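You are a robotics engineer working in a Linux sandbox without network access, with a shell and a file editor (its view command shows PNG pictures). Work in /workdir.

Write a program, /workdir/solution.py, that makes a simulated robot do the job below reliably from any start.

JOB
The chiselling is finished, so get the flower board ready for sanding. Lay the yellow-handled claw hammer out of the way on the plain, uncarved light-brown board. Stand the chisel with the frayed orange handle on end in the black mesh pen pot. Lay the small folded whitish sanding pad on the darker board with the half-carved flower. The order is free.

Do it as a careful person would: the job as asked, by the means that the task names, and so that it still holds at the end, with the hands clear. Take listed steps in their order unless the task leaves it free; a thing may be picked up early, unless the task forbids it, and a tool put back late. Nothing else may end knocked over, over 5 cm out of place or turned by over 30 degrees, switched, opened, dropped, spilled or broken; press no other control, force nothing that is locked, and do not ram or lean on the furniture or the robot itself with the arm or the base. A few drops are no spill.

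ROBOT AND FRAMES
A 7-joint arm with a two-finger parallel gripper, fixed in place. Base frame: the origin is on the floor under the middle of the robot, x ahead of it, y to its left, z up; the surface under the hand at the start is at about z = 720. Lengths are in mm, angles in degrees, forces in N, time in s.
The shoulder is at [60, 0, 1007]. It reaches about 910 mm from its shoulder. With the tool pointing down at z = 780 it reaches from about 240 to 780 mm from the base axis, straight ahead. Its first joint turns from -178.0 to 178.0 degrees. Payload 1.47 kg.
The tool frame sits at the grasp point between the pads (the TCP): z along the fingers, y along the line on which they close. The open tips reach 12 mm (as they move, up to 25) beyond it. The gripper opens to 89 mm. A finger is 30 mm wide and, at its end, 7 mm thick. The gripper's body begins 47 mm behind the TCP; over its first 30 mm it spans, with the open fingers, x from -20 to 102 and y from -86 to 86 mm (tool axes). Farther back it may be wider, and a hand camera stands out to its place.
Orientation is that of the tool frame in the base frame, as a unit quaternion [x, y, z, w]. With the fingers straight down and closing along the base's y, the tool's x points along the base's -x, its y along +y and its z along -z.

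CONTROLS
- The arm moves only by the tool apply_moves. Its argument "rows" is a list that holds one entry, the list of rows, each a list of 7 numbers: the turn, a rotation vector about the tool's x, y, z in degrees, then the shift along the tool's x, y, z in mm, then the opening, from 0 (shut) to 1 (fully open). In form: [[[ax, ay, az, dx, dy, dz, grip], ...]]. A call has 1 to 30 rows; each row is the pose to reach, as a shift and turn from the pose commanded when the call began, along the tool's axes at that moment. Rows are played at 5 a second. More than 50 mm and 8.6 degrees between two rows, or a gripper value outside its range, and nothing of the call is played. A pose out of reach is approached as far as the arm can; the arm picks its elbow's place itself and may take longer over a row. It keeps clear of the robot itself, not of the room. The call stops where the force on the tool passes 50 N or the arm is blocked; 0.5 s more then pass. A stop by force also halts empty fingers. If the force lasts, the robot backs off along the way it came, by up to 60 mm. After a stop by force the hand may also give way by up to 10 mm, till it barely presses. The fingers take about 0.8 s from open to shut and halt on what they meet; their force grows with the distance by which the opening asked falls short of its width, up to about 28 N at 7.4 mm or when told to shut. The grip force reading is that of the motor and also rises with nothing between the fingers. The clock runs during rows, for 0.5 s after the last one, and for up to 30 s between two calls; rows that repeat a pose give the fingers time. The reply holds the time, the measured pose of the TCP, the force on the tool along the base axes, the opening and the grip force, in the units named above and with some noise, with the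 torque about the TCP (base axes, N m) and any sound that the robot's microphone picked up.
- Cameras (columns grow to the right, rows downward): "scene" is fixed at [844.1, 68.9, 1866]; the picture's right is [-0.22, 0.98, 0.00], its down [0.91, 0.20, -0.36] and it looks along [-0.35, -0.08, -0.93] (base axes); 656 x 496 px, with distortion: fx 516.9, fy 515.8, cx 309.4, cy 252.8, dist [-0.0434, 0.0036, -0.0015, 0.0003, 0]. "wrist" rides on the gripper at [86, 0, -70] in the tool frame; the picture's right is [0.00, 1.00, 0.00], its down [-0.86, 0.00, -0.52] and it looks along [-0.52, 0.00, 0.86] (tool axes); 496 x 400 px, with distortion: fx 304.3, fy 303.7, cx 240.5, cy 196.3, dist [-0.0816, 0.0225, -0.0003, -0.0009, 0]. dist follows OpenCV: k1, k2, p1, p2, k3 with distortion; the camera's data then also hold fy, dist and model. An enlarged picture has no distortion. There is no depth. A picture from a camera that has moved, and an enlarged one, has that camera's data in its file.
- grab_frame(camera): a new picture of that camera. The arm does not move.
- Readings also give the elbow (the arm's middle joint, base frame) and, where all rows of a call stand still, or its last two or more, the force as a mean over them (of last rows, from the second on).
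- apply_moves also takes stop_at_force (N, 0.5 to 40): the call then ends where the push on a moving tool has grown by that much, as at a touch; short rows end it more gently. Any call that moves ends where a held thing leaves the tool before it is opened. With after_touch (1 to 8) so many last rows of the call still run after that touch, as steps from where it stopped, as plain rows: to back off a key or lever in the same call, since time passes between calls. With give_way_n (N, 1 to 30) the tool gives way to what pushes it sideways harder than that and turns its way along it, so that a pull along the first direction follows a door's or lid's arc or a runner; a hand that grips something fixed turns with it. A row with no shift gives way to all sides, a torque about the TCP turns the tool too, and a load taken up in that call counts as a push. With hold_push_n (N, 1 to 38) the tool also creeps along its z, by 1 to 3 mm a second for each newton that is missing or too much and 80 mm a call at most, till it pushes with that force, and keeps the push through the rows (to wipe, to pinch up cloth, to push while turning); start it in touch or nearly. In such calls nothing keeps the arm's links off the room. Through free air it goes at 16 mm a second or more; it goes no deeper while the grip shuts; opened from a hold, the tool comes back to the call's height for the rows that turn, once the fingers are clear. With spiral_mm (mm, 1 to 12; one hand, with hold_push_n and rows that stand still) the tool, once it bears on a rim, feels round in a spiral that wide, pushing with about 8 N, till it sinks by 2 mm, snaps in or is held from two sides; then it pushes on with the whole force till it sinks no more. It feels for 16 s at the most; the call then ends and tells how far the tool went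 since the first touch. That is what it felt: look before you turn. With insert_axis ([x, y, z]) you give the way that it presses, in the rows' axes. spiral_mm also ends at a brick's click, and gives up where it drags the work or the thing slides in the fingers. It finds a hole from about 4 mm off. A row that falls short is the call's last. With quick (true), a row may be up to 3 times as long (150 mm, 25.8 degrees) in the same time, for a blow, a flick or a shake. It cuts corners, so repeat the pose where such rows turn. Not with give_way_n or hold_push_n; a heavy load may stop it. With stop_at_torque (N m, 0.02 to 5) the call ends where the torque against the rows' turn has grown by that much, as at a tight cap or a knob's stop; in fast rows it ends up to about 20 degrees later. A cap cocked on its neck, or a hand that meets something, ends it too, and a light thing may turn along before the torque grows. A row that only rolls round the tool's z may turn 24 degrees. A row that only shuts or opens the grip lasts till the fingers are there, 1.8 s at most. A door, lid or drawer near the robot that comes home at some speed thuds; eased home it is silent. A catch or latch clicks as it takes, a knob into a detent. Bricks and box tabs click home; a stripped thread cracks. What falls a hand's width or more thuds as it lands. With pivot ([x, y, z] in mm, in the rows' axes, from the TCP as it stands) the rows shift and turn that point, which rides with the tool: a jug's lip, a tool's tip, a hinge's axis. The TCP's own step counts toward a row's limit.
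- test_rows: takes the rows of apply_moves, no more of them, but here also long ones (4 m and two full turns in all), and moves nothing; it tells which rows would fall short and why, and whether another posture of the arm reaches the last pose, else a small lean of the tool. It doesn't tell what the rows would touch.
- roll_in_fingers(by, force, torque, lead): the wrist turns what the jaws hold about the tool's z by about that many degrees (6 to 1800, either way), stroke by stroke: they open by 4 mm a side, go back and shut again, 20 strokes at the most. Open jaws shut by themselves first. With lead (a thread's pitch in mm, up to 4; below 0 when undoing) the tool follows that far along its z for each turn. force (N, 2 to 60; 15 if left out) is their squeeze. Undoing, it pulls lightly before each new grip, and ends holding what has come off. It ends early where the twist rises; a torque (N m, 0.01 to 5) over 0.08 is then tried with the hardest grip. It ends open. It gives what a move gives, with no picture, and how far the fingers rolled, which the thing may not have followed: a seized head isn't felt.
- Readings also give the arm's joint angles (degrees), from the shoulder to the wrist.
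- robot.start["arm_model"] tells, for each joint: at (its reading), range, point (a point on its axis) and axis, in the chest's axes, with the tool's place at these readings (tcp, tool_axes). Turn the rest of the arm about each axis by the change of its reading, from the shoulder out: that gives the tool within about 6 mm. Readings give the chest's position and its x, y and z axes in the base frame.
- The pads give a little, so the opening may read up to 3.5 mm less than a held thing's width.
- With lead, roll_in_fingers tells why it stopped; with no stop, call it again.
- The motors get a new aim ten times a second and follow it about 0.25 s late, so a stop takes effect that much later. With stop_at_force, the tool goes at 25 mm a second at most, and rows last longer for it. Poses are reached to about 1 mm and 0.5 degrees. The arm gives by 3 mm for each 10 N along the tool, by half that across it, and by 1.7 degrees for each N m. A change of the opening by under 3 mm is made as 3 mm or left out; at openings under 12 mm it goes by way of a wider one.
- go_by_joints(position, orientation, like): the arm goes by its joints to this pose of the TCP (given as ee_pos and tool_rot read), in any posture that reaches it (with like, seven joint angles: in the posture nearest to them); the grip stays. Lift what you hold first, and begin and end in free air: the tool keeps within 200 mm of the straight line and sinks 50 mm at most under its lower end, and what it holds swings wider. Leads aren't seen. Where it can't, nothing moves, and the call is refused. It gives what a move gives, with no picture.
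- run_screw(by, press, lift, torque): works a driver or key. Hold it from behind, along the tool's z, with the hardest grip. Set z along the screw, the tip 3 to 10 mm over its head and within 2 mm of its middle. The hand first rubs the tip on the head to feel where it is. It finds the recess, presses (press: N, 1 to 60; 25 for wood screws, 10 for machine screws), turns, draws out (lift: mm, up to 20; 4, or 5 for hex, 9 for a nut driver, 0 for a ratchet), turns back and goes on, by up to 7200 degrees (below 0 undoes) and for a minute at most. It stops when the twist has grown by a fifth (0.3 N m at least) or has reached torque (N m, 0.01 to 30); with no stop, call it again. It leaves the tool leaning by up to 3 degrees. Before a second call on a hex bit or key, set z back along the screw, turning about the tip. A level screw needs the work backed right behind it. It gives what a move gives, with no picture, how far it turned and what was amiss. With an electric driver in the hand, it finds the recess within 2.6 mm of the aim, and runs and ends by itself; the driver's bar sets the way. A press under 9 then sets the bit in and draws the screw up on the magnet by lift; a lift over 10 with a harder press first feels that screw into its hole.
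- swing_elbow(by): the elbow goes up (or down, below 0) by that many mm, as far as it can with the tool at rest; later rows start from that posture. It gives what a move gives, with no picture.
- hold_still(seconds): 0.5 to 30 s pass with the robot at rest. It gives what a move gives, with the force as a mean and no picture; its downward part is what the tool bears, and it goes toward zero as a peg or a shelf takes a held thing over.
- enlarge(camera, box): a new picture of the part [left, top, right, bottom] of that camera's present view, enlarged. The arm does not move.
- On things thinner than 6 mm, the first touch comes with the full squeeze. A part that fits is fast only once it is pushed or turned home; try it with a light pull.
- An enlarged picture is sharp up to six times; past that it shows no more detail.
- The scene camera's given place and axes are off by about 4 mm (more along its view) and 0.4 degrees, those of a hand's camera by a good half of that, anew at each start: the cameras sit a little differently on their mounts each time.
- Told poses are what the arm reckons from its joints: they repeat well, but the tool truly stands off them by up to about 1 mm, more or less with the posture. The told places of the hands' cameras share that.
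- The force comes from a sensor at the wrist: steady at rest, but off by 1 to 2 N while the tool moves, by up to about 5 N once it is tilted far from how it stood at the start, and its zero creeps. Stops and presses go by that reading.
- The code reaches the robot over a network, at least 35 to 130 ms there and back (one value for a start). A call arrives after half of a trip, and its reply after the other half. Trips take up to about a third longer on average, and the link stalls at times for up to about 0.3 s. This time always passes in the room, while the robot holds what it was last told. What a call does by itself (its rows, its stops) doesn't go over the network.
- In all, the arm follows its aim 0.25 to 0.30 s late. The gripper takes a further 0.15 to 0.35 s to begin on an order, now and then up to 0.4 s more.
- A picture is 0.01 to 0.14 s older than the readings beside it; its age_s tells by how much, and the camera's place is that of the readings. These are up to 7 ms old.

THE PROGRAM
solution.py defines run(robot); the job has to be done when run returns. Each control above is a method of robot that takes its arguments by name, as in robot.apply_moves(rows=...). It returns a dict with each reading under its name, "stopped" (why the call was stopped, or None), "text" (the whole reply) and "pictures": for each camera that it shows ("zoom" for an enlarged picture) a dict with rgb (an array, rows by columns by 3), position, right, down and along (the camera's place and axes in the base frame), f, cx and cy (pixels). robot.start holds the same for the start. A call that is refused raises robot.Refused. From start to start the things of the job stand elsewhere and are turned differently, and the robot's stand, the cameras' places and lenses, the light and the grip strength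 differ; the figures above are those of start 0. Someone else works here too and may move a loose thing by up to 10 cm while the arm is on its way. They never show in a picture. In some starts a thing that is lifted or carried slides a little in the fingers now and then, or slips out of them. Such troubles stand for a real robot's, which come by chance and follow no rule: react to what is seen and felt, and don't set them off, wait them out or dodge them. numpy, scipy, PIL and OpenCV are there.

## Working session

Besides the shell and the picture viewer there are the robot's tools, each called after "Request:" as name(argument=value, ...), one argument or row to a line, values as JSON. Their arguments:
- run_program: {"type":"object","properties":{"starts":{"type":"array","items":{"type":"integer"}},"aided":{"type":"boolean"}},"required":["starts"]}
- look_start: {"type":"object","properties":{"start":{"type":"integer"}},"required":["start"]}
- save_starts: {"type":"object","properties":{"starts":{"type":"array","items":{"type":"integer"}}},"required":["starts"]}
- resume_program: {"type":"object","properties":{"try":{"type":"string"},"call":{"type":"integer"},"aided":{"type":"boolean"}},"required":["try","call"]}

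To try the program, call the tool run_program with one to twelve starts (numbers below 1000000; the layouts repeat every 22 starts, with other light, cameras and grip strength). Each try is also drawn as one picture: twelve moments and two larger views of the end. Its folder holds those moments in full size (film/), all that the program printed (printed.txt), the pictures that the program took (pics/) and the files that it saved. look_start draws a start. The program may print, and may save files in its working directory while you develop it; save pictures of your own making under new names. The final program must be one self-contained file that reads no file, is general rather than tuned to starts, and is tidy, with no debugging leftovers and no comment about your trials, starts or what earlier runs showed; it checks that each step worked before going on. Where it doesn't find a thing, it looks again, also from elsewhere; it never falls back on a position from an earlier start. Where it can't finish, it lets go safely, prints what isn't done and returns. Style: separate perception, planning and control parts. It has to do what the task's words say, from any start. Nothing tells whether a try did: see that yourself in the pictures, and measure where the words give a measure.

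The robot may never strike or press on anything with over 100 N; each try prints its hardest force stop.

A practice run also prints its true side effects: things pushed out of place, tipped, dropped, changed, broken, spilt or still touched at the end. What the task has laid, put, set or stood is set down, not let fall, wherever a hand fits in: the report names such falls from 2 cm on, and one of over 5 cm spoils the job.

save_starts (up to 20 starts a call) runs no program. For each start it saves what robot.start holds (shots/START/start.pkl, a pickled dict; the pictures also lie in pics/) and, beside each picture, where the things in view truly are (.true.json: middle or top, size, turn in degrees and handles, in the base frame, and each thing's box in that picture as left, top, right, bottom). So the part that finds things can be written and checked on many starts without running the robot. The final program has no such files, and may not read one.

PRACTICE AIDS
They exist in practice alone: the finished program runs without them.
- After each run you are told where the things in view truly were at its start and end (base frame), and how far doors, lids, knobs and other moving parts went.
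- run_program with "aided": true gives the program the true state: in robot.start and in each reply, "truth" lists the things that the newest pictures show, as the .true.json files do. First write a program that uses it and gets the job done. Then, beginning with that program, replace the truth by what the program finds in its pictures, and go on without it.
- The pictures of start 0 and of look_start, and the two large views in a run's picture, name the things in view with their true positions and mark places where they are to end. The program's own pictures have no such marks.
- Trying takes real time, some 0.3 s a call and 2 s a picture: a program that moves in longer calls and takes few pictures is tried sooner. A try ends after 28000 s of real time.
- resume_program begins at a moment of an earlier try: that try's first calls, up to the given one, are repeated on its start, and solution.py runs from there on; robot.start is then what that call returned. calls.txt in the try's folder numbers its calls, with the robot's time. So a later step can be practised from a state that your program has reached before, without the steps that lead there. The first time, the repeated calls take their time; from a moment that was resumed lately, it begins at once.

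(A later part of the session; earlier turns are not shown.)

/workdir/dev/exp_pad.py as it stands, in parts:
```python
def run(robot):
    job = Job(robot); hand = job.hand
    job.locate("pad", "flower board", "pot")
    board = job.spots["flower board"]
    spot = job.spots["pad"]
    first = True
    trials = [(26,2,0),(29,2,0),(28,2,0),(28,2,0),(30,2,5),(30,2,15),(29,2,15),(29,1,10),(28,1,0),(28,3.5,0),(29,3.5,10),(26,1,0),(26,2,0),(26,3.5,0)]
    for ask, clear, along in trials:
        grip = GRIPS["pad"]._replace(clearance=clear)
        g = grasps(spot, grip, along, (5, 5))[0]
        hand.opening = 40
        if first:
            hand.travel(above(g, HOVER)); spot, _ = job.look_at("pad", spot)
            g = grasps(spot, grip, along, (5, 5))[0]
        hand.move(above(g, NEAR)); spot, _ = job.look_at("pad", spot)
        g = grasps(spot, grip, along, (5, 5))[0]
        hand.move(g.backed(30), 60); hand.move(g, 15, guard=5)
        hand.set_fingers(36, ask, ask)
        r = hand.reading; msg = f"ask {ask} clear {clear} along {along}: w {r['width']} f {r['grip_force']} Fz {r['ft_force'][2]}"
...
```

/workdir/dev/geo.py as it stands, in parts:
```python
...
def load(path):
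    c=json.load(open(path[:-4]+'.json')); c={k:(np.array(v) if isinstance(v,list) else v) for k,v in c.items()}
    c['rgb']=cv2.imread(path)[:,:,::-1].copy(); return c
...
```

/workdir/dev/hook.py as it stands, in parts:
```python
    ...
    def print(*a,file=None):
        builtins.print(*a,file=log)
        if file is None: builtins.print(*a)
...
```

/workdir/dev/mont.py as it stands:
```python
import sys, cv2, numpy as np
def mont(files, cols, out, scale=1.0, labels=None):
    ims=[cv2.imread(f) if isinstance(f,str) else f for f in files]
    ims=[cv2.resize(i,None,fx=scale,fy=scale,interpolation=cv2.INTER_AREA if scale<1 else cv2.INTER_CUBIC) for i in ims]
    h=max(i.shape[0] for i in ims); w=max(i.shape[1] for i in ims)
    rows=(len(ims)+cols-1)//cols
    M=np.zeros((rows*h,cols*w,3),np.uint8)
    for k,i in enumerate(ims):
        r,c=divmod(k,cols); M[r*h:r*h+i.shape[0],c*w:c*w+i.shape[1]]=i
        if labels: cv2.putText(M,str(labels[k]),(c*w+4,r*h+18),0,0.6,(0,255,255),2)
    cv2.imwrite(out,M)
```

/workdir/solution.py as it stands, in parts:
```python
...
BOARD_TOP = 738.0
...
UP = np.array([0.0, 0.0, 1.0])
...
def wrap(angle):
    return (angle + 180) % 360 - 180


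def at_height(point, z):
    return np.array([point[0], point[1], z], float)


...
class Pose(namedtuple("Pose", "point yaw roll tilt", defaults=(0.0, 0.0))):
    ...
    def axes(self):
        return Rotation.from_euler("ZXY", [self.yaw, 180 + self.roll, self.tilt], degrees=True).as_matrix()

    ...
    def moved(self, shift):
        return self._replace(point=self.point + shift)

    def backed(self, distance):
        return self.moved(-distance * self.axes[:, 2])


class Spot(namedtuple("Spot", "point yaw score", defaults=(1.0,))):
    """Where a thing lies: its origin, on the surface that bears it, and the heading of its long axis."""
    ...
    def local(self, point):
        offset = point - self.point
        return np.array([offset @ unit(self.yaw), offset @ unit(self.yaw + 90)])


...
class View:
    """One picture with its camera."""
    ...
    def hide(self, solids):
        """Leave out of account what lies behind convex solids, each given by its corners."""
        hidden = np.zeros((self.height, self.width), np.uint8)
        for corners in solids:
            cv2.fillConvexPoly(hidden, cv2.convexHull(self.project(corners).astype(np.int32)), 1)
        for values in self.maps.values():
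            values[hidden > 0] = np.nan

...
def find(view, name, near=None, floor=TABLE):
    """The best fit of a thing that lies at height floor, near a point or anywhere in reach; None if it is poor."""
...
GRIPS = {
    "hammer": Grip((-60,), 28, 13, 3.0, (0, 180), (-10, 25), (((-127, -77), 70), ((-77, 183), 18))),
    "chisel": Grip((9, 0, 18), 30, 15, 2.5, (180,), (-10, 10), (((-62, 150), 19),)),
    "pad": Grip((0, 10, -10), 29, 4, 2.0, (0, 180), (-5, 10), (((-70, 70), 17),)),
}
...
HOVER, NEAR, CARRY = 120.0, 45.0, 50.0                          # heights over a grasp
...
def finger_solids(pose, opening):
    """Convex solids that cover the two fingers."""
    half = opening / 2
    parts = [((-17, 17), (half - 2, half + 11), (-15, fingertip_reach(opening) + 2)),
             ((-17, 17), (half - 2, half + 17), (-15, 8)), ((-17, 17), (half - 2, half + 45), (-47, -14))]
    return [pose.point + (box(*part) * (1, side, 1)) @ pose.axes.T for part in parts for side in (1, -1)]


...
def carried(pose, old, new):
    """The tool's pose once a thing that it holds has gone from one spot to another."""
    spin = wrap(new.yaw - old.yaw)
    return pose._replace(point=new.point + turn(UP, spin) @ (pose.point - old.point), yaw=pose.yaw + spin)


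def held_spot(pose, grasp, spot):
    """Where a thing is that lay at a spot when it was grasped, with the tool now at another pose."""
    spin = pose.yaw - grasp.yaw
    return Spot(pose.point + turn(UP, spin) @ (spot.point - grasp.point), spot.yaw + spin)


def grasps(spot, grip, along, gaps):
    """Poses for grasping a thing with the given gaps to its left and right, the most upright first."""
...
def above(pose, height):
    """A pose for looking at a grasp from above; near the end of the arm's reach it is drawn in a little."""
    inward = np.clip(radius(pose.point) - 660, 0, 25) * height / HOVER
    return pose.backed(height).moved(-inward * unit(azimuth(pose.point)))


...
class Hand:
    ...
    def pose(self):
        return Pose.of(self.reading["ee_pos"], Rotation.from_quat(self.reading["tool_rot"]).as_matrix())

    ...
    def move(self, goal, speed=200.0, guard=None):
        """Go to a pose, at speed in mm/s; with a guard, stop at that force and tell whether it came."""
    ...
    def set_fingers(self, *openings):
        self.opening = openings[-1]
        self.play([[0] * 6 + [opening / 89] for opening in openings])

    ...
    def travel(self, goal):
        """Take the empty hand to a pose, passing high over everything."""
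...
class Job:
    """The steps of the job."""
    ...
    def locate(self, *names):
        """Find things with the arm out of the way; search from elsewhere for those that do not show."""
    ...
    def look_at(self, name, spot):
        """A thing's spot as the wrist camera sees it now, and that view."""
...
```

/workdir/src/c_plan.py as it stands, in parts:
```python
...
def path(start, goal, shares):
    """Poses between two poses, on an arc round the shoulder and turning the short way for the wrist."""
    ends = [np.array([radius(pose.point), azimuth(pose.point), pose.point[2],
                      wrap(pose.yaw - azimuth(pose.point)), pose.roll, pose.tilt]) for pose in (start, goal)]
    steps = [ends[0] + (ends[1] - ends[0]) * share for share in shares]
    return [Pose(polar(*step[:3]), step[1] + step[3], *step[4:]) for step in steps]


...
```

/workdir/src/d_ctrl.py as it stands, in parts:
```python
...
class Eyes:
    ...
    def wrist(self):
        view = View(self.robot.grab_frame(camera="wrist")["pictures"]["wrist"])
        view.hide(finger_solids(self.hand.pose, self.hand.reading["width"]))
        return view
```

View /workdir/dev/a.png

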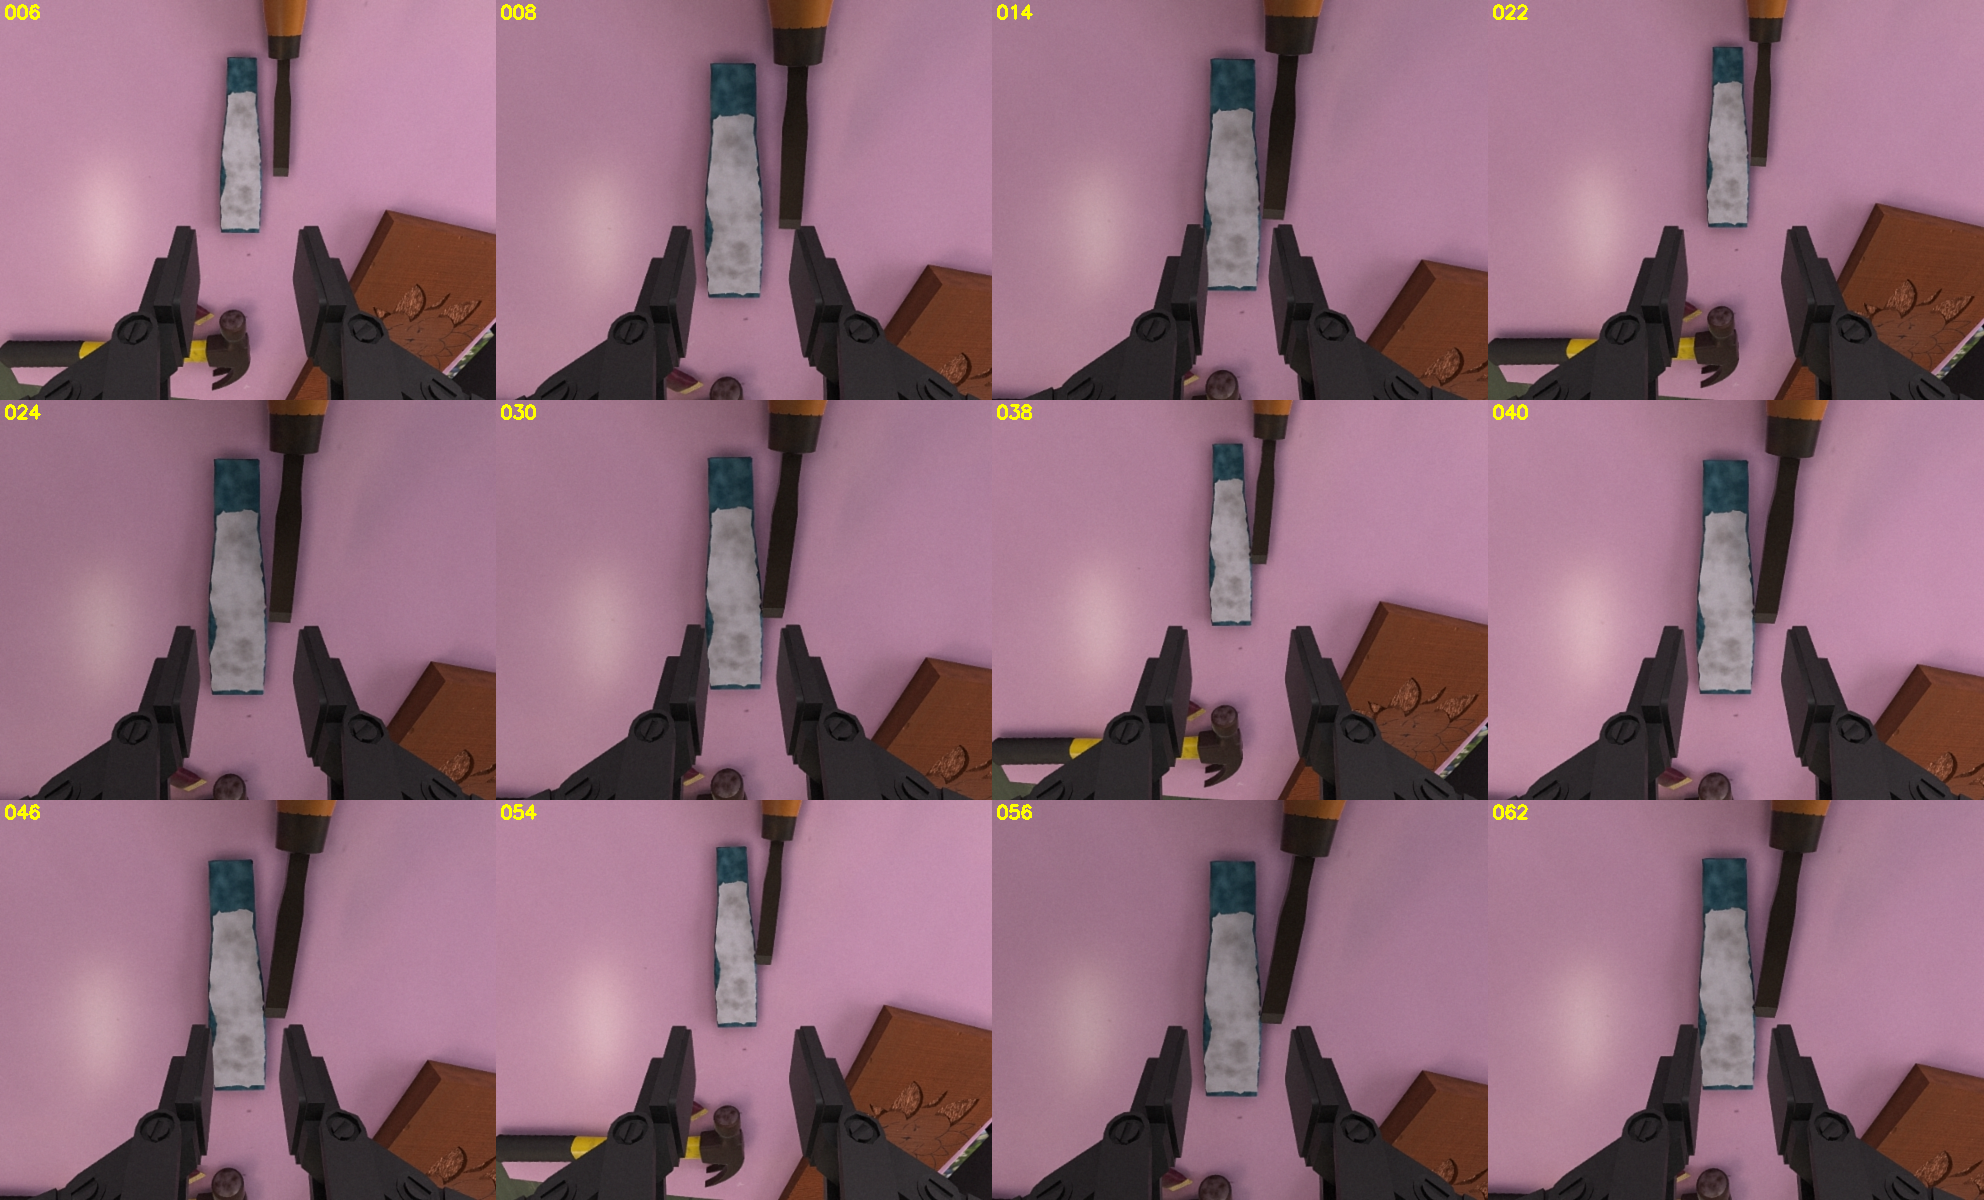

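```bash
cd /workdir && sed -n '120,135p' runs/012_start0/calls.txt; sed -i 's/(5, 5)/(8, 8)/g; s/hand.opening = 40/hand.opening = 46/' dev/exp_pad.py; sed -i 's/^    job = Job(robot); hand = job.hand/    robot.start = {**__import__("pickle").loads(START), **robot.start} if False else robot.start\n    job = Job(robot); hand = job.hand/' dev/exp_pad.py; cat dev/exphead2.py | head -30; python3 -c "
import pickle; d=pickle.load(open('shots/0/start.pkl','rb')); print(d.keys()); print(d['arm_model'])"
```

```text
120 208.4 s apply_moves
121 208.5 s grab_frame
122 209.7 s apply_moves
123 209.7 s grab_frame
124 211.2 s apply_moves
125 212.4 s apply_moves
126 214.4 s apply_moves
127 216.8 s apply_moves
128 220.7 s go_by_joints
129 220.8 s grab_frame
130 225.6 s go_by_joints
131 227.8 s apply_moves
132 227.9 s grab_frame
133 229.3 s apply_moves
134 229.4 s grab_frame
135 230.6 s apply_moves
import numpy as np
from scipy.spatial.transform import Rotation as R
TABLE=720.
FLIP=np.diag([1.,-1,-1])
def rot(axis,a):
    x,y,z=axis; K=np.array([[0,-z,y],[z,0,-x],[-y,x,0]]); return np.eye(3)+np.sin(a)*K+(1-np.cos(a))*K@K
def unit(y): return np.array([np.cos(np.radians(y)),np.sin(np.radians(y)),0])
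def wrap(a): return (a+180)%360-180
def axes(yaw,tilt=0,roll=0): return R.from_euler('z',yaw,degrees=True).as_matrix()@FLIP@R.from_euler('XY',[roll,tilt],degrees=True).as_matrix()
def az(p): return np.degrees(np.arctan2(p[1],p[0]-60))
class Arm:
    def __init__(s,st):
        m=st['arm_model']; C=np.array(st['chest axes']).T; o=np.array(st['chest position'])
        s.at=np.array(m['at']); s.rng=np.array(m['range']); s.pt=np.array(m['point'])@C.T+o
        ax=np.array(m['axis'])@C.T; s.ax=ax/np.linalg.norm(ax,axis=1)[:,None]
        s.tcp=C@np.array(m['tcp'])+o; s.R=R.from_matrix(C@np.array(m['tool_axes']).T).as_matrix()
    def fk(s,q):
        M=np.eye(3); t=np.zeros(3); P=[];A=[]
        for p,a,d in zip(s.pt,s.ax,np.radians(q-s.at)):
            P.append(M@p+t); A.append(M@a); r=rot(a,d); t=t+M@(p-r@p); M=M@r
        return M@s.tcp+t,M@s.R,np.array(P),np.array(A)
    def ik(s,p,M,q,n=50):
        q=np.array(q,float)
        for i in range(n):
            t,m,P,A=s.fk(q)
            e=np.r_[(p-t)/300,R.from_matrix(M@m.T).as_rotvec()]
            J=np.c_[np.cross(A,t-P)/300,A].T
            Ji=J.T@np.linalg.inv(J@J.T+0.002*np.eye(6))
            dq=Ji@e
            dq*=min(1,0.4/np.abs(dq).max())
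dict_keys(['stopped', 'text', 'time', 'ee_pos', 'tool_rot', 'ft_force', 'torque', 'width', 'grip_force', 'joint angles', 'elbow', 'chest position', 'chest axes', 'pictures', 'arm_model'])
{'at': [-71.47, 2.06, 28.8, 99.38, -1.02, 78.82, 137.51], 'range': [[-175.0, 175.0], [-116.0, 118.0], [-175.0, 175.0], [-3.0, 181.0], [-175.0, 175.0], [-95.0, 178.0], [-175.0, 175.0]], 'point': [[60.0, 0.0, 0.0], [60.0, 0.0, 0.0], [63.3, -10.0, 292.8], [101.9, -45.5, 291.2], [359.9, -283.6, 300.8], [359.9, -283.6, 300.8], [415.9, -335.0, 203.7]], 'axis': [[0.0, 0.0, 1.0], [0.9481, 0.3178, 0.0], [0.0114, -0.034, 0.9994], [0.6778, 0.735, 0.0173], [0.7234, -0.6626, -0.1939], [0.6754, 0.7375, -0.0002], [-0.0002, -0.0001, -1.0]], 'slides': [False, False, False, False, False, False, False], 'tcp': [415.9, -335.0, 53.9], 'tool_axes': [[-1.0, -0.0002, 0.0002], [-0.0002, 1.0, -0.0001], [-0.0002, -0.0001, -1.0]]}
```

```bash
cd /workdir && sed -i '/__import__("pickle")/d' dev/exp_pad.py; cat src/*.py dev/exp_pad.py > solution.py
```

```text
(no output)
```

Request:
resume_program(
  try="012_start0",
  call=128,
  aided=true,
)

```text
start 0: the program crashed; ended at 320 s after 64 calls; force stops 0; side effects: chisel on the floor; chisel was dropped, not set down; sanding pad was dropped, not set down; folded sanding pad was let fall 6 cm into its place; picture: runs/016_start0/film.png
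truly, at the start (base frame, mm): claw hammer middle [697.0, -9.0, 734.0], turned 102.0 degrees; practice blank middle [611.0, 235.0, 729.0], turned -180.0 degrees; flat chisel with the frayed handle middle [576.0, -375.0, 734.0], turned 100.0 degrees; pen pot middle [327.0, 280.0, 769.0], turned 133.0 degrees; folded sanding pad middle [588.0, -269.0, 724.0]; half-carved flower board middle [375.0, -57.0, 729.0], turned -91.0 degrees; pink table cover middle [492.0, -275.0, 699.0], its own corners [[868.0, -553.0, 595.0], [868.0, 120.0, 720.0], [247.0, 108.0, 595.0], [215.0, -582.0, 559.0]], 76% lying open
truly, at the end (base frame, mm): claw hammer middle [628.0, 239.0, 751.0], turned 90.0 degrees; practice blank middle [611.0, 235.0, 729.0], turned -180.0 degrees; pen pot middle [327.0, 280.0, 769.0], turned 133.0 degrees; folded sanding pad middle [341.0, -99.0, 742.0]; half-carved flower board middle [375.0, -57.0, 729.0], turned -91.0 degrees; pink table cover middle [491.0, -275.0, 699.0], its own corners [[866.0, -552.0, 595.0], [868.0, 118.0, 720.0], [247.0, 108.0, 595.0], [211.0, -583.0, 560.0]], 76% lying open; wrapped sweet middle [620.0, -98.0, 726.0], turned 140.0 degrees; wood chip middle [310.0, 355.0, 721.0], turned -105.0 degrees; wood chip middle [420.0, 345.0, 721.0], turned -161.0 degrees
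ask 26 clear 2 along 0: w 27.3 f 4.8 Fz 0.8 | up w 27.3 f 4.3 z 50.0 [766.0, 767.0, 767.0, 766.0] | down z 742.0 top 747.0 off [0.6 3.2] dyaw -0.5 sc 0.98
ask 29 clear 2 along 0: w 29.6 f 0.8 Fz 2.0 | up w 29.6 f 0.1 z 16.0 [764.0, 763.0, 746.0, 746.0] | down z 742.0 top 747.0 off [-1.2  2.3] dyaw -0.2 sc 1.0
ask 28 clear 2 along 0: w 28.8 f 2.9 Fz 2.8 | up w 28.3 f 1.7 z 16.0 [753.0, 753.0, 754.0, 746.0] | down z 742.0 top 747.0 off [-0.7  2.7] dyaw 0.0 sc 0.99
ask 28 clear 2 along 0: w 28.3 f 3.0 Fz 1.4 | up w 28.3 f 1.6 z 17.0 [751.0, 751.0, 750.0, 750.0] | down z 748.0 top 761.0 off [-2.9 18.7] dyaw -6.2 sc 0.87
Traceback (most recent call last):
  File "solution.py", line 905, in run
    hand.move(above(g, NEAR)); spot, _ = job.look_at("pad", spot)
                                         ~~~~~~~~~~~^^^^^^^^^^^^^
  File "solution.py", line 693, in look_at
    raise Trouble(f"the {name} is no longer where it was")
<run_path>.Trouble: the pad is no longer where it was
```

```bash
cd /workdir && python3 -c "
import sys,glob; sys.path.insert(0,'dev')
from mont import mont
fs=sorted(glob.glob('runs/016_start0/pics/*wrist.png'))
print(fs)
fs=fs[-6:]
mont(fs,3,'dev/a.png',1.3, [f[-13:-10] for f in fs])
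"
```

```text
['runs/016_start0/pics/161_wrist.png', 'runs/016_start0/pics/163_wrist.png', 'runs/016_start0/pics/169_wrist.png', 'runs/016_start0/pics/175_wrist.png', 'runs/016_start0/pics/177_wrist.png', 'runs/016_start0/pics/179_wrist.png', 'runs/016_start0/pics/185_wrist.png', 'runs/016_start0/pics/190_wrist.png', 'runs/016_start0/pics/192_wrist.png', 'runs/016_start0/pics/194_wrist.png', 'runs/016_start0/pics/200_wrist.png', 'runs/016_start0/pics/205_wrist.png', 'runs/016_start0/pics/207_wrist.png', 'runs/016_start0/pics/209_wrist.png', 'runs/016_start0/pics/215_wrist.png', 'runs/016_start0/pics/220_wrist.png', 'runs/016_start0/pics/222_wrist.png', 'runs/016_start0/pics/226_wrist.png']
```

View /workdir/dev/a.png

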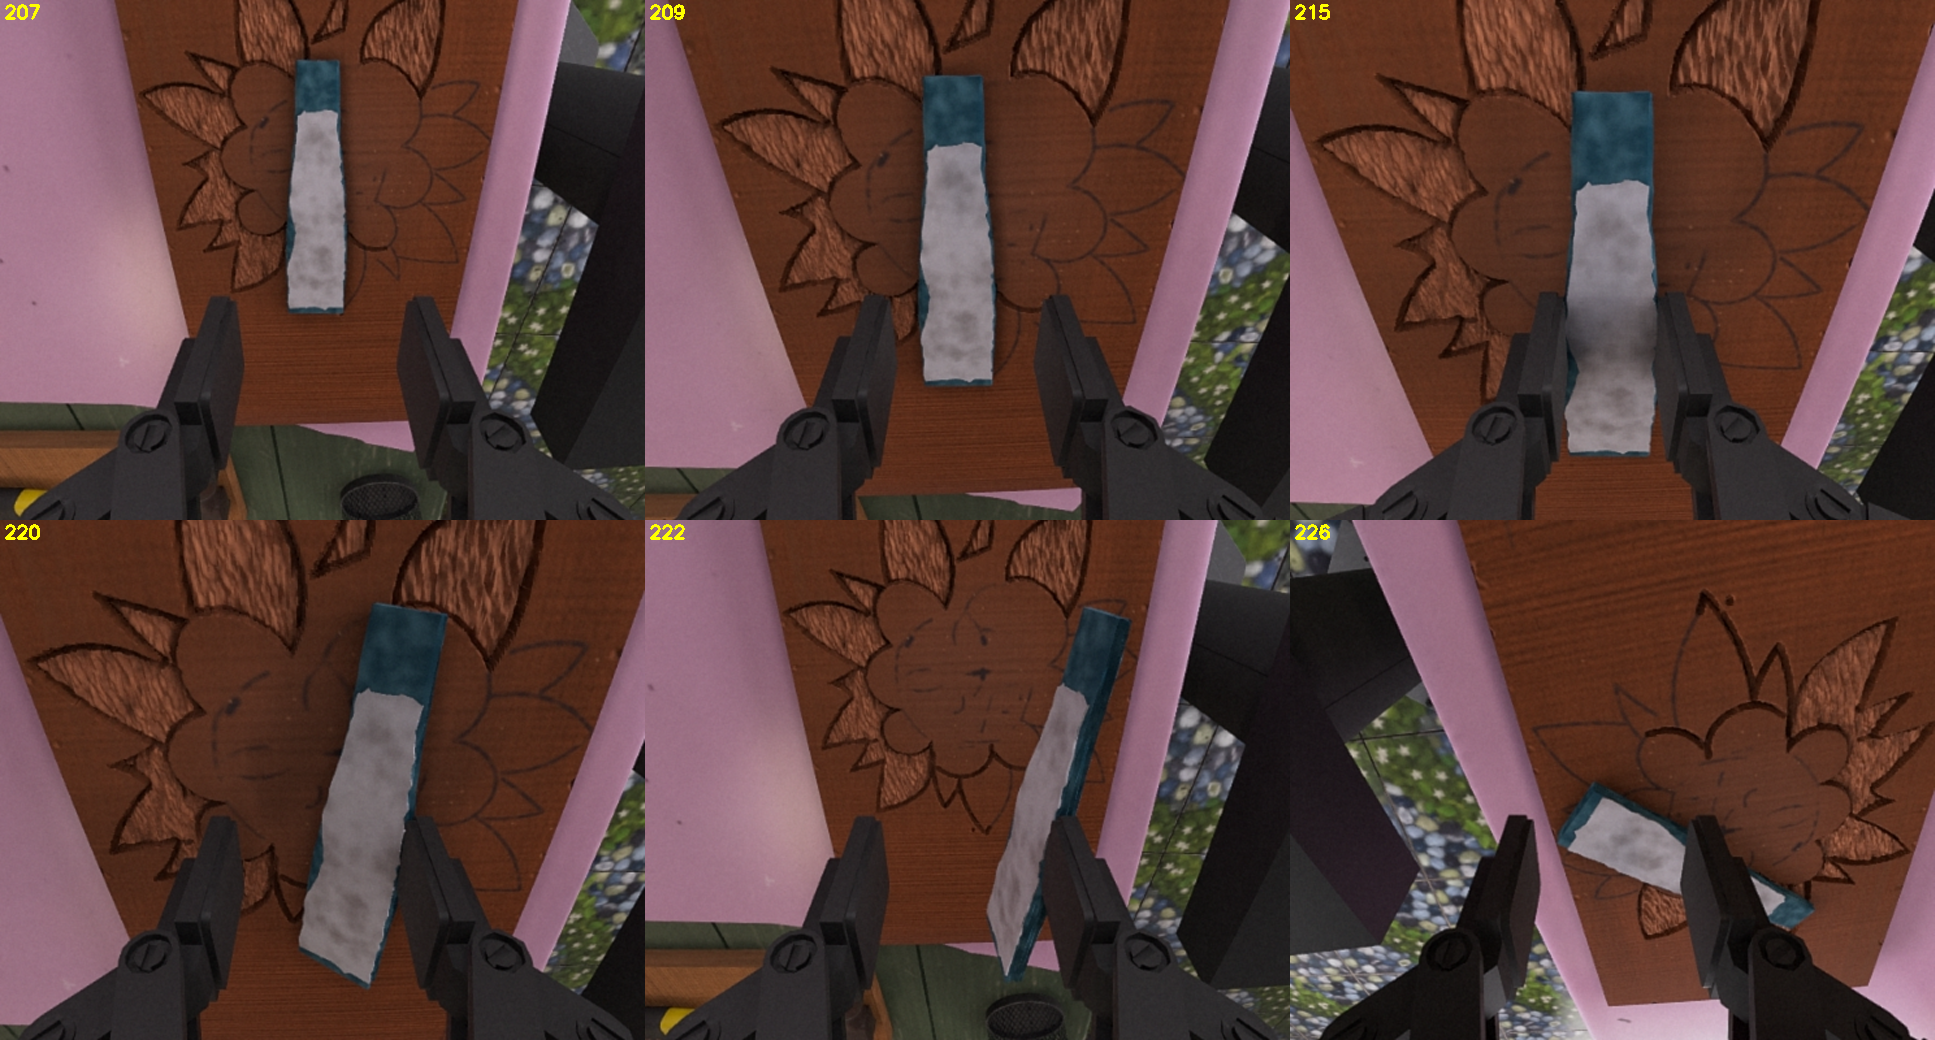

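```bash
cd /workdir && cat > dev/exp_pad.py <<'EOF'

def run(robot):
    job = Job(robot); hand = job.hand
    job.locate("pad", "flower board", "pot")
    board = job.spots["flower board"]
    spot = job.spots["pad"]
    first = True
    def state(exp):
        r = robot.grab_frame(camera="wrist")
        t = [t for t in r["truth"] if t["name"].startswith("folded")][0]
        v = View(r["pictures"]["wrist"]); v.hide(finger_solids(hand.pose, hand.reading["width"]))
        s = find(v, "pad", exp.point, BOARD_TOP)
        return t["top_z"] > 750, s, f"top {t['top_z']:.0f} off {s and exp.local(s.point).round(0)} dy {s and round(wrap(s.yaw - exp.yaw))} sc {s and round(s.score, 2)}"
    for ask, clear, along, place in TRIALS:
        grip = GRIPS["pad"]._replace(clearance=clear)
        g = grasps(spot, grip, along, (8, 8))[0]
        hand.opening = 46
        if first:
            hand.travel(above(g, HOVER)); spot, _ = job.look_at("pad", spot)
            g = grasps(spot, grip, along, (8, 8))[0]
            hand.move(above(g, NEAR)); spot, _ = job.look_at("pad", spot)
            g = grasps(spot, grip, along, (8, 8))[0]
        hand.move(g.backed(15), 60); hand.move(g, 15, guard=5)
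        hand.set_fingers(36, ask, ask)
        r = hand.reading; msg = f"{ask} {clear} {along} {place}: w {r['width']} f {r['grip_force']} Fz {r['ft_force'][2]}"
        goal = carried(g, spot, Spot(at_height(board.point, BOARD_TOP), min((board.yaw, board.yaw + 180), key=lambda y: abs(wrap(y - spot.yaw)))))
        try:
            hand.move(g.moved((50 if first else 18) * UP), 40)
            hand.move(goal.moved(18 * UP) if not first else goal.moved(33 * UP), 100)
            msg += f" up f {hand.reading['grip_force']}"
            hand.move(goal.moved((place - clear) * UP), 15)
        except Trouble as e:
            msg += " LOST"
        exp = held_spot(goal, g, spot)
        hand.set_fingers(37, 51)
        hand.move(goal.backed(14), 30)
        stuck, s, m = state(exp); msg += " | " + m
        if stuck:
            msg += " STUCK"
            side = 1 if not s or (s.point - goal.point) @ goal.axes[:, 1] > 0 else -1
            for name in REMEDIES:
                if name == "wait":
                    hand.reading = robot.hold_still(seconds=4)
                if name == "wipe":
                    low = goal.moved((0.5 - clear - 2) * UP)
                    hand.move(low, 10, guard=3); msg += f" z{hand.pose.point[2]:.1f}"
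                    hand.move(hand.pose.moved(side * 8 * goal.axes[:, 1]), 20)
                    hand.move(goal.backed(14).moved(side * 8 * goal.axes[:, 1]), 30)
                if name == "twist":
                    hand.move(goal.backed(22), 30)
                    hand.reading = robot.apply_moves(rows=[[[0, 0, a, 0, 0, 0, 51 / 89] for a in (8, -8, 8, -8, 0)]], quick=True)
                if name == "shake":
                    hand.move(goal.backed(22), 30)
                    hand.reading = robot.apply_moves(rows=[[[0, 0, 0, 0, a, 0, 51 / 89] for a in (15, -15, 15, -15, 0)]], quick=True)
                stuck, s, m = state(exp); msg += f" [{name} {m}]"
                if not stuck: break
        print(msg)
        if stuck or not s:
            hand.move(above(goal, 100), 100); hand.reading = robot.hold_still(seconds=10)
            s, _ = job.look_at("pad", exp)
        spot = s
        first = False
EOF
cat src/*.py dev/exp_pad.py > solution.py; cat >> solution.py <<'EOF'
TRIALS = [(26,2,0,2)] + [(26,c,0,c) for _ in range(7) for c in (0.8,2,4)]
REMEDIES = ["wait","wipe","twist","shake"]
EOF
```

```text
(no output)
```

Request:
resume_program(
  try="012_start0",
  call=128,
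  aided=true,
)

```text
start 0: the program ran to its end; ended at 606 s after 237 calls; force stops 0; side effects: chisel on the floor; chisel was dropped, not set down; picture: runs/017_start0/film.png
truly, at the start (base frame, mm): claw hammer middle [697.0, -9.0, 734.0], turned 102.0 degrees; practice blank middle [611.0, 235.0, 729.0], turned -180.0 degrees; flat chisel with the frayed handle middle [576.0, -375.0, 734.0], turned 100.0 degrees; pen pot middle [327.0, 280.0, 769.0], turned 133.0 degrees; folded sanding pad middle [588.0, -269.0, 724.0]; half-carved flower board middle [375.0, -57.0, 729.0], turned -91.0 degrees; pink table cover middle [492.0, -275.0, 699.0], its own corners [[868.0, -553.0, 595.0], [868.0, 120.0, 720.0], [247.0, 108.0, 595.0], [215.0, -582.0, 559.0]], 76% lying open
truly, at the end (base frame, mm): claw hammer middle [628.0, 239.0, 751.0], turned 90.0 degrees; practice blank middle [611.0, 235.0, 729.0], turned -180.0 degrees; pen pot middle [327.0, 280.0, 769.0], turned 133.0 degrees; folded sanding pad middle [377.0, -48.0, 743.0]; half-carved flower board middle [375.0, -57.0, 729.0], turned -91.0 degrees; pink table cover middle [490.0, -275.0, 699.0], its own corners [[866.0, -552.0, 595.0], [868.0, 118.0, 720.0], [247.0, 108.0, 595.0], [210.0, -583.0, 560.0]], 76% lying open; wrapped sweet middle [619.0, -98.0, 726.0], turned 140.0 degrees; wood chip middle [420.0, 345.0, 721.0], turned -161.0 degrees; wood chip middle [310.0, 355.0, 721.0], turned -105.0 degrees
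26 2 0 2: w 27.3 f 3.9 Fz 1.1 up f 3.8 | top 747 off [ 2. -7.] dy -1 sc 0.98
26 0.8 0 0.8: w 27.5 f 3.9 Fz -0.1 up f 4.0 | top 747 off [1. 3.] dy -2 sc 1.0
26 2 0 2: w 27.3 f 4.7 Fz 1.5 up f 5.0 | top 747 off [-1.  3.] dy 1 sc 0.99
26 4 0 4: w 27.3 f 3.9 Fz 1.7 up f 3.8 | top 747 off [2. 3.] dy -2 sc 0.99
26 0.8 0 0.8: w 27.5 f 4.5 Fz 0.3 up f 4.1 | top 747 off [-0.  3.] dy 0 sc 1.0
26 2 0 2: w 27.3 f 4.1 Fz 2.2 up f 4.2 | top 747 off [2. 3.] dy 1 sc 1.0
26 4 0 4: w 27.3 f 4.0 Fz 0.8 up f 4.0 | top 747 off [-1.  3.] dy -1 sc 1.0
26 0.8 0 0.8: w 27.5 f 4.1 Fz -0.3 up f 4.4 | top 747 off [1. 4.] dy -1 sc 0.99
26 2 0 2: w 27.3 f 6.0 Fz 2.0 up f 5.3 | top 759 off [ -2. -12.] dy 2 sc 0.89 STUCK [wait top 759 off [ -2. -12.] dy 2 sc 0.89] z762.8 [wipe top 758 off [ -1. -19.] dy -1 sc 0.89] [twist top 768 off [ -0. -16.] dy -2 sc 0.89] [shake top 772 off [ -0. -24.] dy -3 sc 0.76]
26 4 0 4: w 25.6 f 0.0 Fz -0.5 up f 0.4 | top 747 off None dy None sc None
26 0.8 0 0.8: w 27.9 f 6.0 Fz -0.8 up f 6.4 | top 747 off [ 7. -4.] dy 175 sc 0.86
26 2 0 2: w 27.5 f 3.8 Fz 1.0 up f 3.3 | top 760 off [ 0. 15.] dy -9 sc 0.74 STUCK [wait top 760 off [ 0. 15.] dy -9 sc 0.72] z761.8 [wipe top 747 off [-0. 13.] dy -5 sc 0.84]
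26 4 0 4: w 27.3 f 3.7 Fz 0.1 up f 4.4 | top 747 off [ 2. -7.] dy -2 sc 0.84
26 0.8 0 0.8: w 27.5 f 4.0 Fz -0.6 up f 4.2 | top 747 off [3. 3.] dy -1 sc 0.77
26 2 0 2: w 27.5 f 5.5 Fz 0.6 up f 5.4 | top 747 off [-3.  4.] dy 0 sc 0.8
26 4 0 4: w 27.3 f 4.3 Fz 0.0 up f 4.4 | top 747 off [0. 4.] dy -2 sc 0.84
26 0.8 0 0.8: w 27.5 f 3.8 Fz -0.4 up f 4.0 | top 747 off [4. 3.] dy -2 sc 0.77
26 2 0 2: w 27.5 f 4.7 Fz -0.8 up f 4.5 | top 747 off [ 1. 13.] dy -2 sc 0.75
26 4 0 4: w 26.9 f 6.1 Fz -0.6 up f 5.8 | top 747 off [-2.  3.] dy 0 sc 0.77
26 0.8 0 0.8: w 27.5 f 4.3 Fz 0.0 up f 4.4 | top 747 off [-0.  3.] dy 0 sc 0.86
26 2 0 2: w 27.5 f 4.8 Fz 0.1 up f 4.2 | top 763 off [ -1. -10.] dy 2 sc 0.72 STUCK [wait top 763 off [ -1. -10.] dy 2 sc 0.73] z761.4 [wipe top 747 off [  5. -14.] dy -6 sc 0.76]
26 4 0 4: w 27.5 f 4.3 Fz 0.0 up f 4.2 | top 747 off [-2.  3.] dy -1 sc 0.82
```

```bash
cd /workdir; grep -n "10[0-9]\.[0-9]\|passed its limit" runs/009_start0/printed.txt runs/010_start0/printed.txt runs/011_start0/printed.txt | cut -c1-260 | head; for r in 009 010 011; do echo == $r; tail -14 runs/${r}_start0/printed.txt | cut -c1-210; done; python3 -c "
import sys,glob; sys.path.insert(0,'dev')
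from mont import mont
fs=sorted(glob.glob('runs/017_start0/pics/*wrist.png'))
print(len(fs))
fs=fs[9:21]
mont(fs,4,'dev/a.png',0.9, [f[-13:-10] for f in fs])
"
```

```text
runs/009_start0/printed.txt:2:    {'claw h': ([697.0, -9.0, 734.0], 102.0, 1, [718.0, 749.0]), 'flat c': ([314.0, 293.0, 814.0], -48.0, 58, [715.0, 914.0]), 'folded': ([588.0, -269.0, 724.0], None, None, [[565.0, -215.0, 721.0], [590.0, -351.0, 723.0], [607.0,
runs/009_start0/printed.txt:9:    {'claw h': ([697.0, -9.0, 734.0], 102.0, 1, [718.0, 749.0]), 'flat c': ([314.0, 293.0, 814.0], -48.0, 58, [715.0, 914.0]), 'folded': ([588.0, -269.0, 770.0], None, None, [[565.0, -216.0, 762.0], [590.0, -351.0, 767.0], [606.0,
runs/009_start0/printed.txt:13:    {'claw h': ([697.0, -9.0, 734.0], 102.0, 1, [718.0, 749.0]), 'flat c': ([314.0, 293.0, 814.0], -48.0, 58, [715.0, 914.0]), 'folded': ([588.0, -269.0, 724.0], None, None, [[566.0, -215.0, 721.0], [590.0, -351.0, 723.0], [606.0
runs/009_start0/printed.txt:20:    {'claw h': ([697.0, -9.0, 734.0], 102.0, 1, [718.0, 749.0]), 'flat c': ([314.0, 293.0, 814.0], -48.0, 58, [715.0, 914.0]), 'folded': ([588.0, -268.0, 772.0], None, None, [[565.0, -214.0, 768.0], [589.0, -350.0, 769.0], [606.0
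runs/009_start0/printed.txt:24:    {'claw h': ([697.0, -9.0, 734.0], 102.0, 1, [718.0, 749.0]), 'flat c': ([314.0, 293.0, 814.0], -48.0, 58, [715.0, 914.0]), 'folded': ([588.0, -269.0, 724.0], None, None, [[566.0, -215.0, 721.0], [590.0, -351.0, 723.0], [606.0
runs/009_start0/printed.txt:31:    {'claw h': ([697.0, -9.0, 734.0], 102.0, 1, [718.0, 749.0]), 'flat c': ([314.0, 293.0, 814.0], -48.0, 58, [715.0, 914.0]), 'folded': ([588.0, -268.0, 772.0], None, None, [[565.0, -215.0, 766.0], [590.0, -351.0, 769.0], [606.0
runs/009_start0/printed.txt:35:    {'claw h': ([697.0, -9.0, 734.0], 102.0, 1, [718.0, 749.0]), 'flat c': ([314.0, 293.0, 814.0], -48.0, 58, [715.0, 914.0]), 'folded': ([601.0, -268.0, 777.0], None, None, [[578.0, -216.0, 769.0], [608.0, -350.0, 773.0], [620.0
runs/009_start0/printed.txt:37:    {'claw h': ([697.0, -9.0, 734.0], 102.0, 1, [718.0, 749.0]), 'flat c': ([314.0, 293.0, 814.0], -48.0, 58, [715.0, 914.0]), 'folded': ([620.0, -266.0, 788.0], None, None, [[596.0, -214.0, 780.0], [627.0, -348.0, 783.0], [639.0
runs/010_start0/printed.txt:3: 95.9 [490.0, -281.5, 957.8] F [-0.3, -0.2, -0.5] T [0.06, -0.02, -0.01] w 88.8 0.0 [-54.0, 9.6, 22.2, 107.5, -4.0, 63.8, 53.2] None []
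runs/010_start0/printed.txt:4:    {'claw h': ([697.0, -9.0, 734.0], 102.0, 1, [718.0, 749.0]), 'flat c': ([314.0, 293.0, 814.0], -48.0, 58, [715.0, 914.0]), 'folded': ([607.0, -266.0, 724.0], None, None, [[576.0, -216.0, 721.0], [620.0, -347.0, 723.0], [636.0,
== 009
    {'claw h': ([697.0, -9.0, 734.0], 102.0, 1, [718.0, 749.0]), 'flat c': ([314.0, 293.0, 814.0], -48.0, 58, [715.0, 914.0]), 'folded': ([588.0, -269.0, 724.0], None, None, [[566.0, -215.0, 721.0], [590.0, -35
 0 TRY [25] 748
 80.2 [590.3, -281.3, 772.9] F [-0.6, 0.1, 0.2] T [-0.01, -0.08, -0.01] w 45.6 0.1 [-44.1, 40.7, 19.4, 94.8, -17.0, 47.5, 65.9] None []
 82.2 [590.2, -282.0, 747.9] F [-0.1, 0.1, 0.1] T [0.0, -0.01, 0.0] w 45.6 0.0 [-43.4, 43.4, 18.3, 94.7, -17.6, 44.9, 66.2] None []
grip 83.4 [590.6, -282.1, 748.7] F [0.0, -0.1, 1.9] T [0.02, -0.04, 0.0] w 27.3 6.9 [-43.3, 43.3, 18.2, 94.6, -17.5, 44.9, 66.6] None ['mean force']
still 84.6 [590.5, -282.1, 748.7] F [0.4, -0.3, 2.1] T [0.01, -0.06, -0.01] w 27.3 6.7 [-43.3, 43.3, 18.2, 94.6, -17.5, 44.9, 66.6] None ['mean force']
 86.2 [589.7, -280.8, 797.4] F [-0.2, -0.1, -0.4] T [0.01, -0.03, -0.01] w 26.9 5.7 [-43.7, 37.8, 19.1, 94.9, -15.6, 49.8, 65.2] None []
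    {'claw h': ([697.0, -9.0, 734.0], 102.0, 1, [718.0, 749.0]), 'flat c': ([314.0, 293.0, 814.0], -48.0, 58, [715.0, 914.0]), 'folded': ([588.0, -268.0, 772.0], None, None, [[565.0, -215.0, 766.0], [590.0, -35
 88.7 [590.7, -282.2, 749.2] F [-0.4, -0.5, 0.3] T [0.07, -0.07, -0.01] w 26.9 6.6 [-43.9, 43.5, 19.0, 94.3, -18.2, 45.4, 66.5] None []
grip 90.1 [590.6, -282.3, 749.1] F [-0.5, -0.5, -0.5] T [0.08, -0.06, -0.01] w 50.0 0.0 [-43.9, 43.5, 19.0, 94.3, -18.1, 45.5, 66.5] None ['mean force']
 91.2 [589.9, -281.6, 807.8] F [-0.1, 0.0, -0.7] T [-0.01, -0.01, 0.0] w 50.0 0.0 [-44.4, 36.9, 20.0, 94.8, -15.7, 50.8, 65.2] None []
    {'claw h': ([697.0, -9.0, 734.0], 102.0, 1, [718.0, 749.0]), 'flat c': ([314.0, 293.0, 814.0], -48.0, 58, [715.0, 914.0]), 'folded': ([601.0, -268.0, 777.0], None, None, [[578.0, -216.0, 769.0], [608.0, -35
grip 92.7 [589.8, -281.7, 807.6] F [-0.1, 0.0, -0.8] T [0.0, -0.01, 0.0] w 88.8 0.0 [-44.4, 36.9, 20.0, 94.8, -15.7, 50.8, 65.2] None ['mean force']
    {'claw h': ([697.0, -9.0, 734.0], 102.0, 1, [718.0, 749.0]), 'flat c': ([314.0, 293.0, 814.0], -48.0, 58, [715.0, 914.0]), 'folded': ([620.0, -266.0, 788.0], None, None, [[596.0, -214.0, 780.0], [627.0, -34
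== 010
 92.6 [589.7, -281.1, 807.6] F [-0.2, 0.2, -0.4] T [-0.02, -0.04, -0.01] w 88.8 0.0 [-44.5, 36.8, 20.0, 94.9, -15.2, 50.6, 64.9] None ['taken']
 94.4 [589.8, -280.8, 927.8] F [-0.3, 0.0, -0.4] T [0.01, -0.04, -0.01] w 88.8 0.0 [-45.9, 28.7, 23.1, 87.1, -12.1, 66.7, 62.9] None []
 95.9 [490.0, -281.5, 957.8] F [-0.3, -0.2, -0.5] T [0.06, -0.02, -0.01] w 88.8 0.0 [-54.0, 9.6, 22.2, 107.5, -4.0, 63.8, 53.2] None []
    {'claw h': ([697.0, -9.0, 734.0], 102.0, 1, [718.0, 749.0]), 'flat c': ([314.0, 293.0, 814.0], -48.0, 58, [715.0, 914.0]), 'folded': ([607.0, -266.0, 724.0], None, None, [[576.0, -216.0, 721.0], [620.0, -34
 98.5 [489.3, -281.6, 957.2] F [-0.9, 0.2, -0.3] T [0.0, -0.09, -0.04] w 88.8 0.1 [-58.2, -3.4, 11.8, 137.8, 91.3, 44.1, -34.3] None []
    {'claw h': ([697.0, -9.0, 734.0], 102.0, 1, [718.0, 749.0]), 'flat c': ([314.0, 293.0, 814.0], -48.0, 58, [715.0, 914.0]), 'folded': ([607.0, -266.0, 724.0], None, None, [[576.0, -216.0, 721.0], [620.0, -34
 102.8 [490.1, -280.5, 957.9] F [0.1, -0.4, -0.1] T [0.03, 0.01, -0.07] w 88.8 0.0 [-20.3, 69.5, 5.9, 20.1, -38.9, 139.9, 49.2] None ['out of reach, approached as far as the arm can']
    {'claw h': ([697.0, -9.0, 734.0], 102.0, 1, [718.0, 749.0]), 'flat c': ([314.0, 293.0, 814.0], -48.0, 58, [715.0, 914.0]), 'folded': ([607.0, -266.0, 724.0], None, None, [[576.0, -216.0, 721.0], [620.0, -34
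 106.7 [489.3, -281.0, 957.1] F [-1.2, -1.1, -0.3] T [-0.03, -0.03, 0.19] w 88.8 0.0 [-25.8, 8.9, 17.5, 134.9, -97.5, 75.0, 142.7] None []
    {'claw h': ([697.0, -9.0, 734.0], 102.0, 1, [718.0, 749.0]), 'flat c': ([314.0, 293.0, 814.0], -48.0, 58, [715.0, 914.0]), 'folded': ([607.0, -266.0, 724.0], None, None, [[576.0, -216.0, 721.0], [620.0, -34
== 011
 57.7 [617.5, -264.8, 770.3] F [-0.3, 0.0, 0.0] T [-0.01, -0.05, 0.0] w 88.8 0.1 [-36.4, 62.3, 29.2, 57.7, -34.6, 85.4, -17.8] None []
 58.9 [616.9, -264.5, 809.1] F [-0.3, 0.1, 0.2] T [-0.01, -0.04, 0.01] w 88.8 0.1 [-36.8, 58.1, 29.6, 58.7, -33.6, 87.6, -18.8] None []
 64.3 [563.4, -274.6, 810.4] F [-0.6, -0.2, 0.2] T [0.04, -0.1, 0.0] w 88.8 0.1 [-41.7, 27.9, 11.6, 109.4, 5.5, 37.6, 120.4] None []
 65.3 [557.5, -274.8, 809.5] F [-0.5, 0.4, -0.1] T [-0.04, -0.07, -0.02] w 88.8 0.1 [-37.6, 25.9, 7.5, 112.8, 6.3, 33.8, 134.2] None []
 66.3 [559.1, -275.4, 770.7] F [-0.2, -0.2, -0.2] T [0.05, -0.04, 0.0] w 88.8 0.0 [-36.7, 30.9, 6.7, 112.4, 6.1, 29.6, 133.9] None []
 67.5 [557.8, -275.7, 809.9] F [-0.2, 0.2, -0.6] T [-0.02, -0.03, -0.01] w 88.8 0.1 [-36.5, 26.0, 6.3, 112.3, 6.5, 34.4, 133.6] None []
 72.9 [573.6, -253.5, 810.0] F [-0.2, -0.2, -0.1] T [0.03, -0.02, -0.03] w 88.8 0.0 [-46.8, 46.6, 32.3, 80.5, -28.0, 76.5, -5.2] None []
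 76.5 [582.8, -240.2, 809.7] F [-0.5, -0.2, -0.2] T [0.01, -0.07, 0.03] w 88.8 0.0 [-59.2, 36.0, 44.7, 108.8, -59.4, 49.8, -79.9] None []
 77.5 [582.8, -241.3, 770.0] F [-0.3, -0.3, 0.2] T [0.05, -0.04, 0.03] w 88.8 0.0 [-57.6, 40.5, 41.9, 108.7, -65.2, 46.9, -75.5] None []
 78.6 [582.4, -239.2, 810.4] F [-0.1, -0.5, 0.0] T [0.07, -0.02, 0.01] w 88.8 0.0 [-59.5, 35.7, 45.0, 109.3, -59.8, 49.6, -79.6] None []
 84.1 [592.8, -295.5, 810.0] F [0.1, 0.0, -0.2] T [0.02, 0.02, -0.01] w 88.8 0.0 [-48.3, 54.9, 26.5, 64.1, -9.6, 80.7, 39.9] None []
 85.1 [593.3, -299.8, 809.8] F [-0.2, 0.3, -0.5] T [-0.01, -0.02, -0.01] w 88.8 0.1 [-50.1, 52.4, 25.2, 69.0, -5.0, 75.4, 50.0] None []
 86.1 [592.9, -299.1, 770.0] F [0.2, 0.1, 0.1] T [0.0, 0.02, 0.0] w 88.8 0.1 [-49.6, 55.3, 24.1, 70.4, -5.3, 71.1, 49.2] None []
 87.2 [593.7, -299.6, 809.5] F [0.2, 0.3, -0.5] T [-0.01, 0.03, 0.0] w 88.8 0.0 [-49.2, 52.4, 24.0, 68.5, -4.3, 75.8, 50.3] None []
34
```

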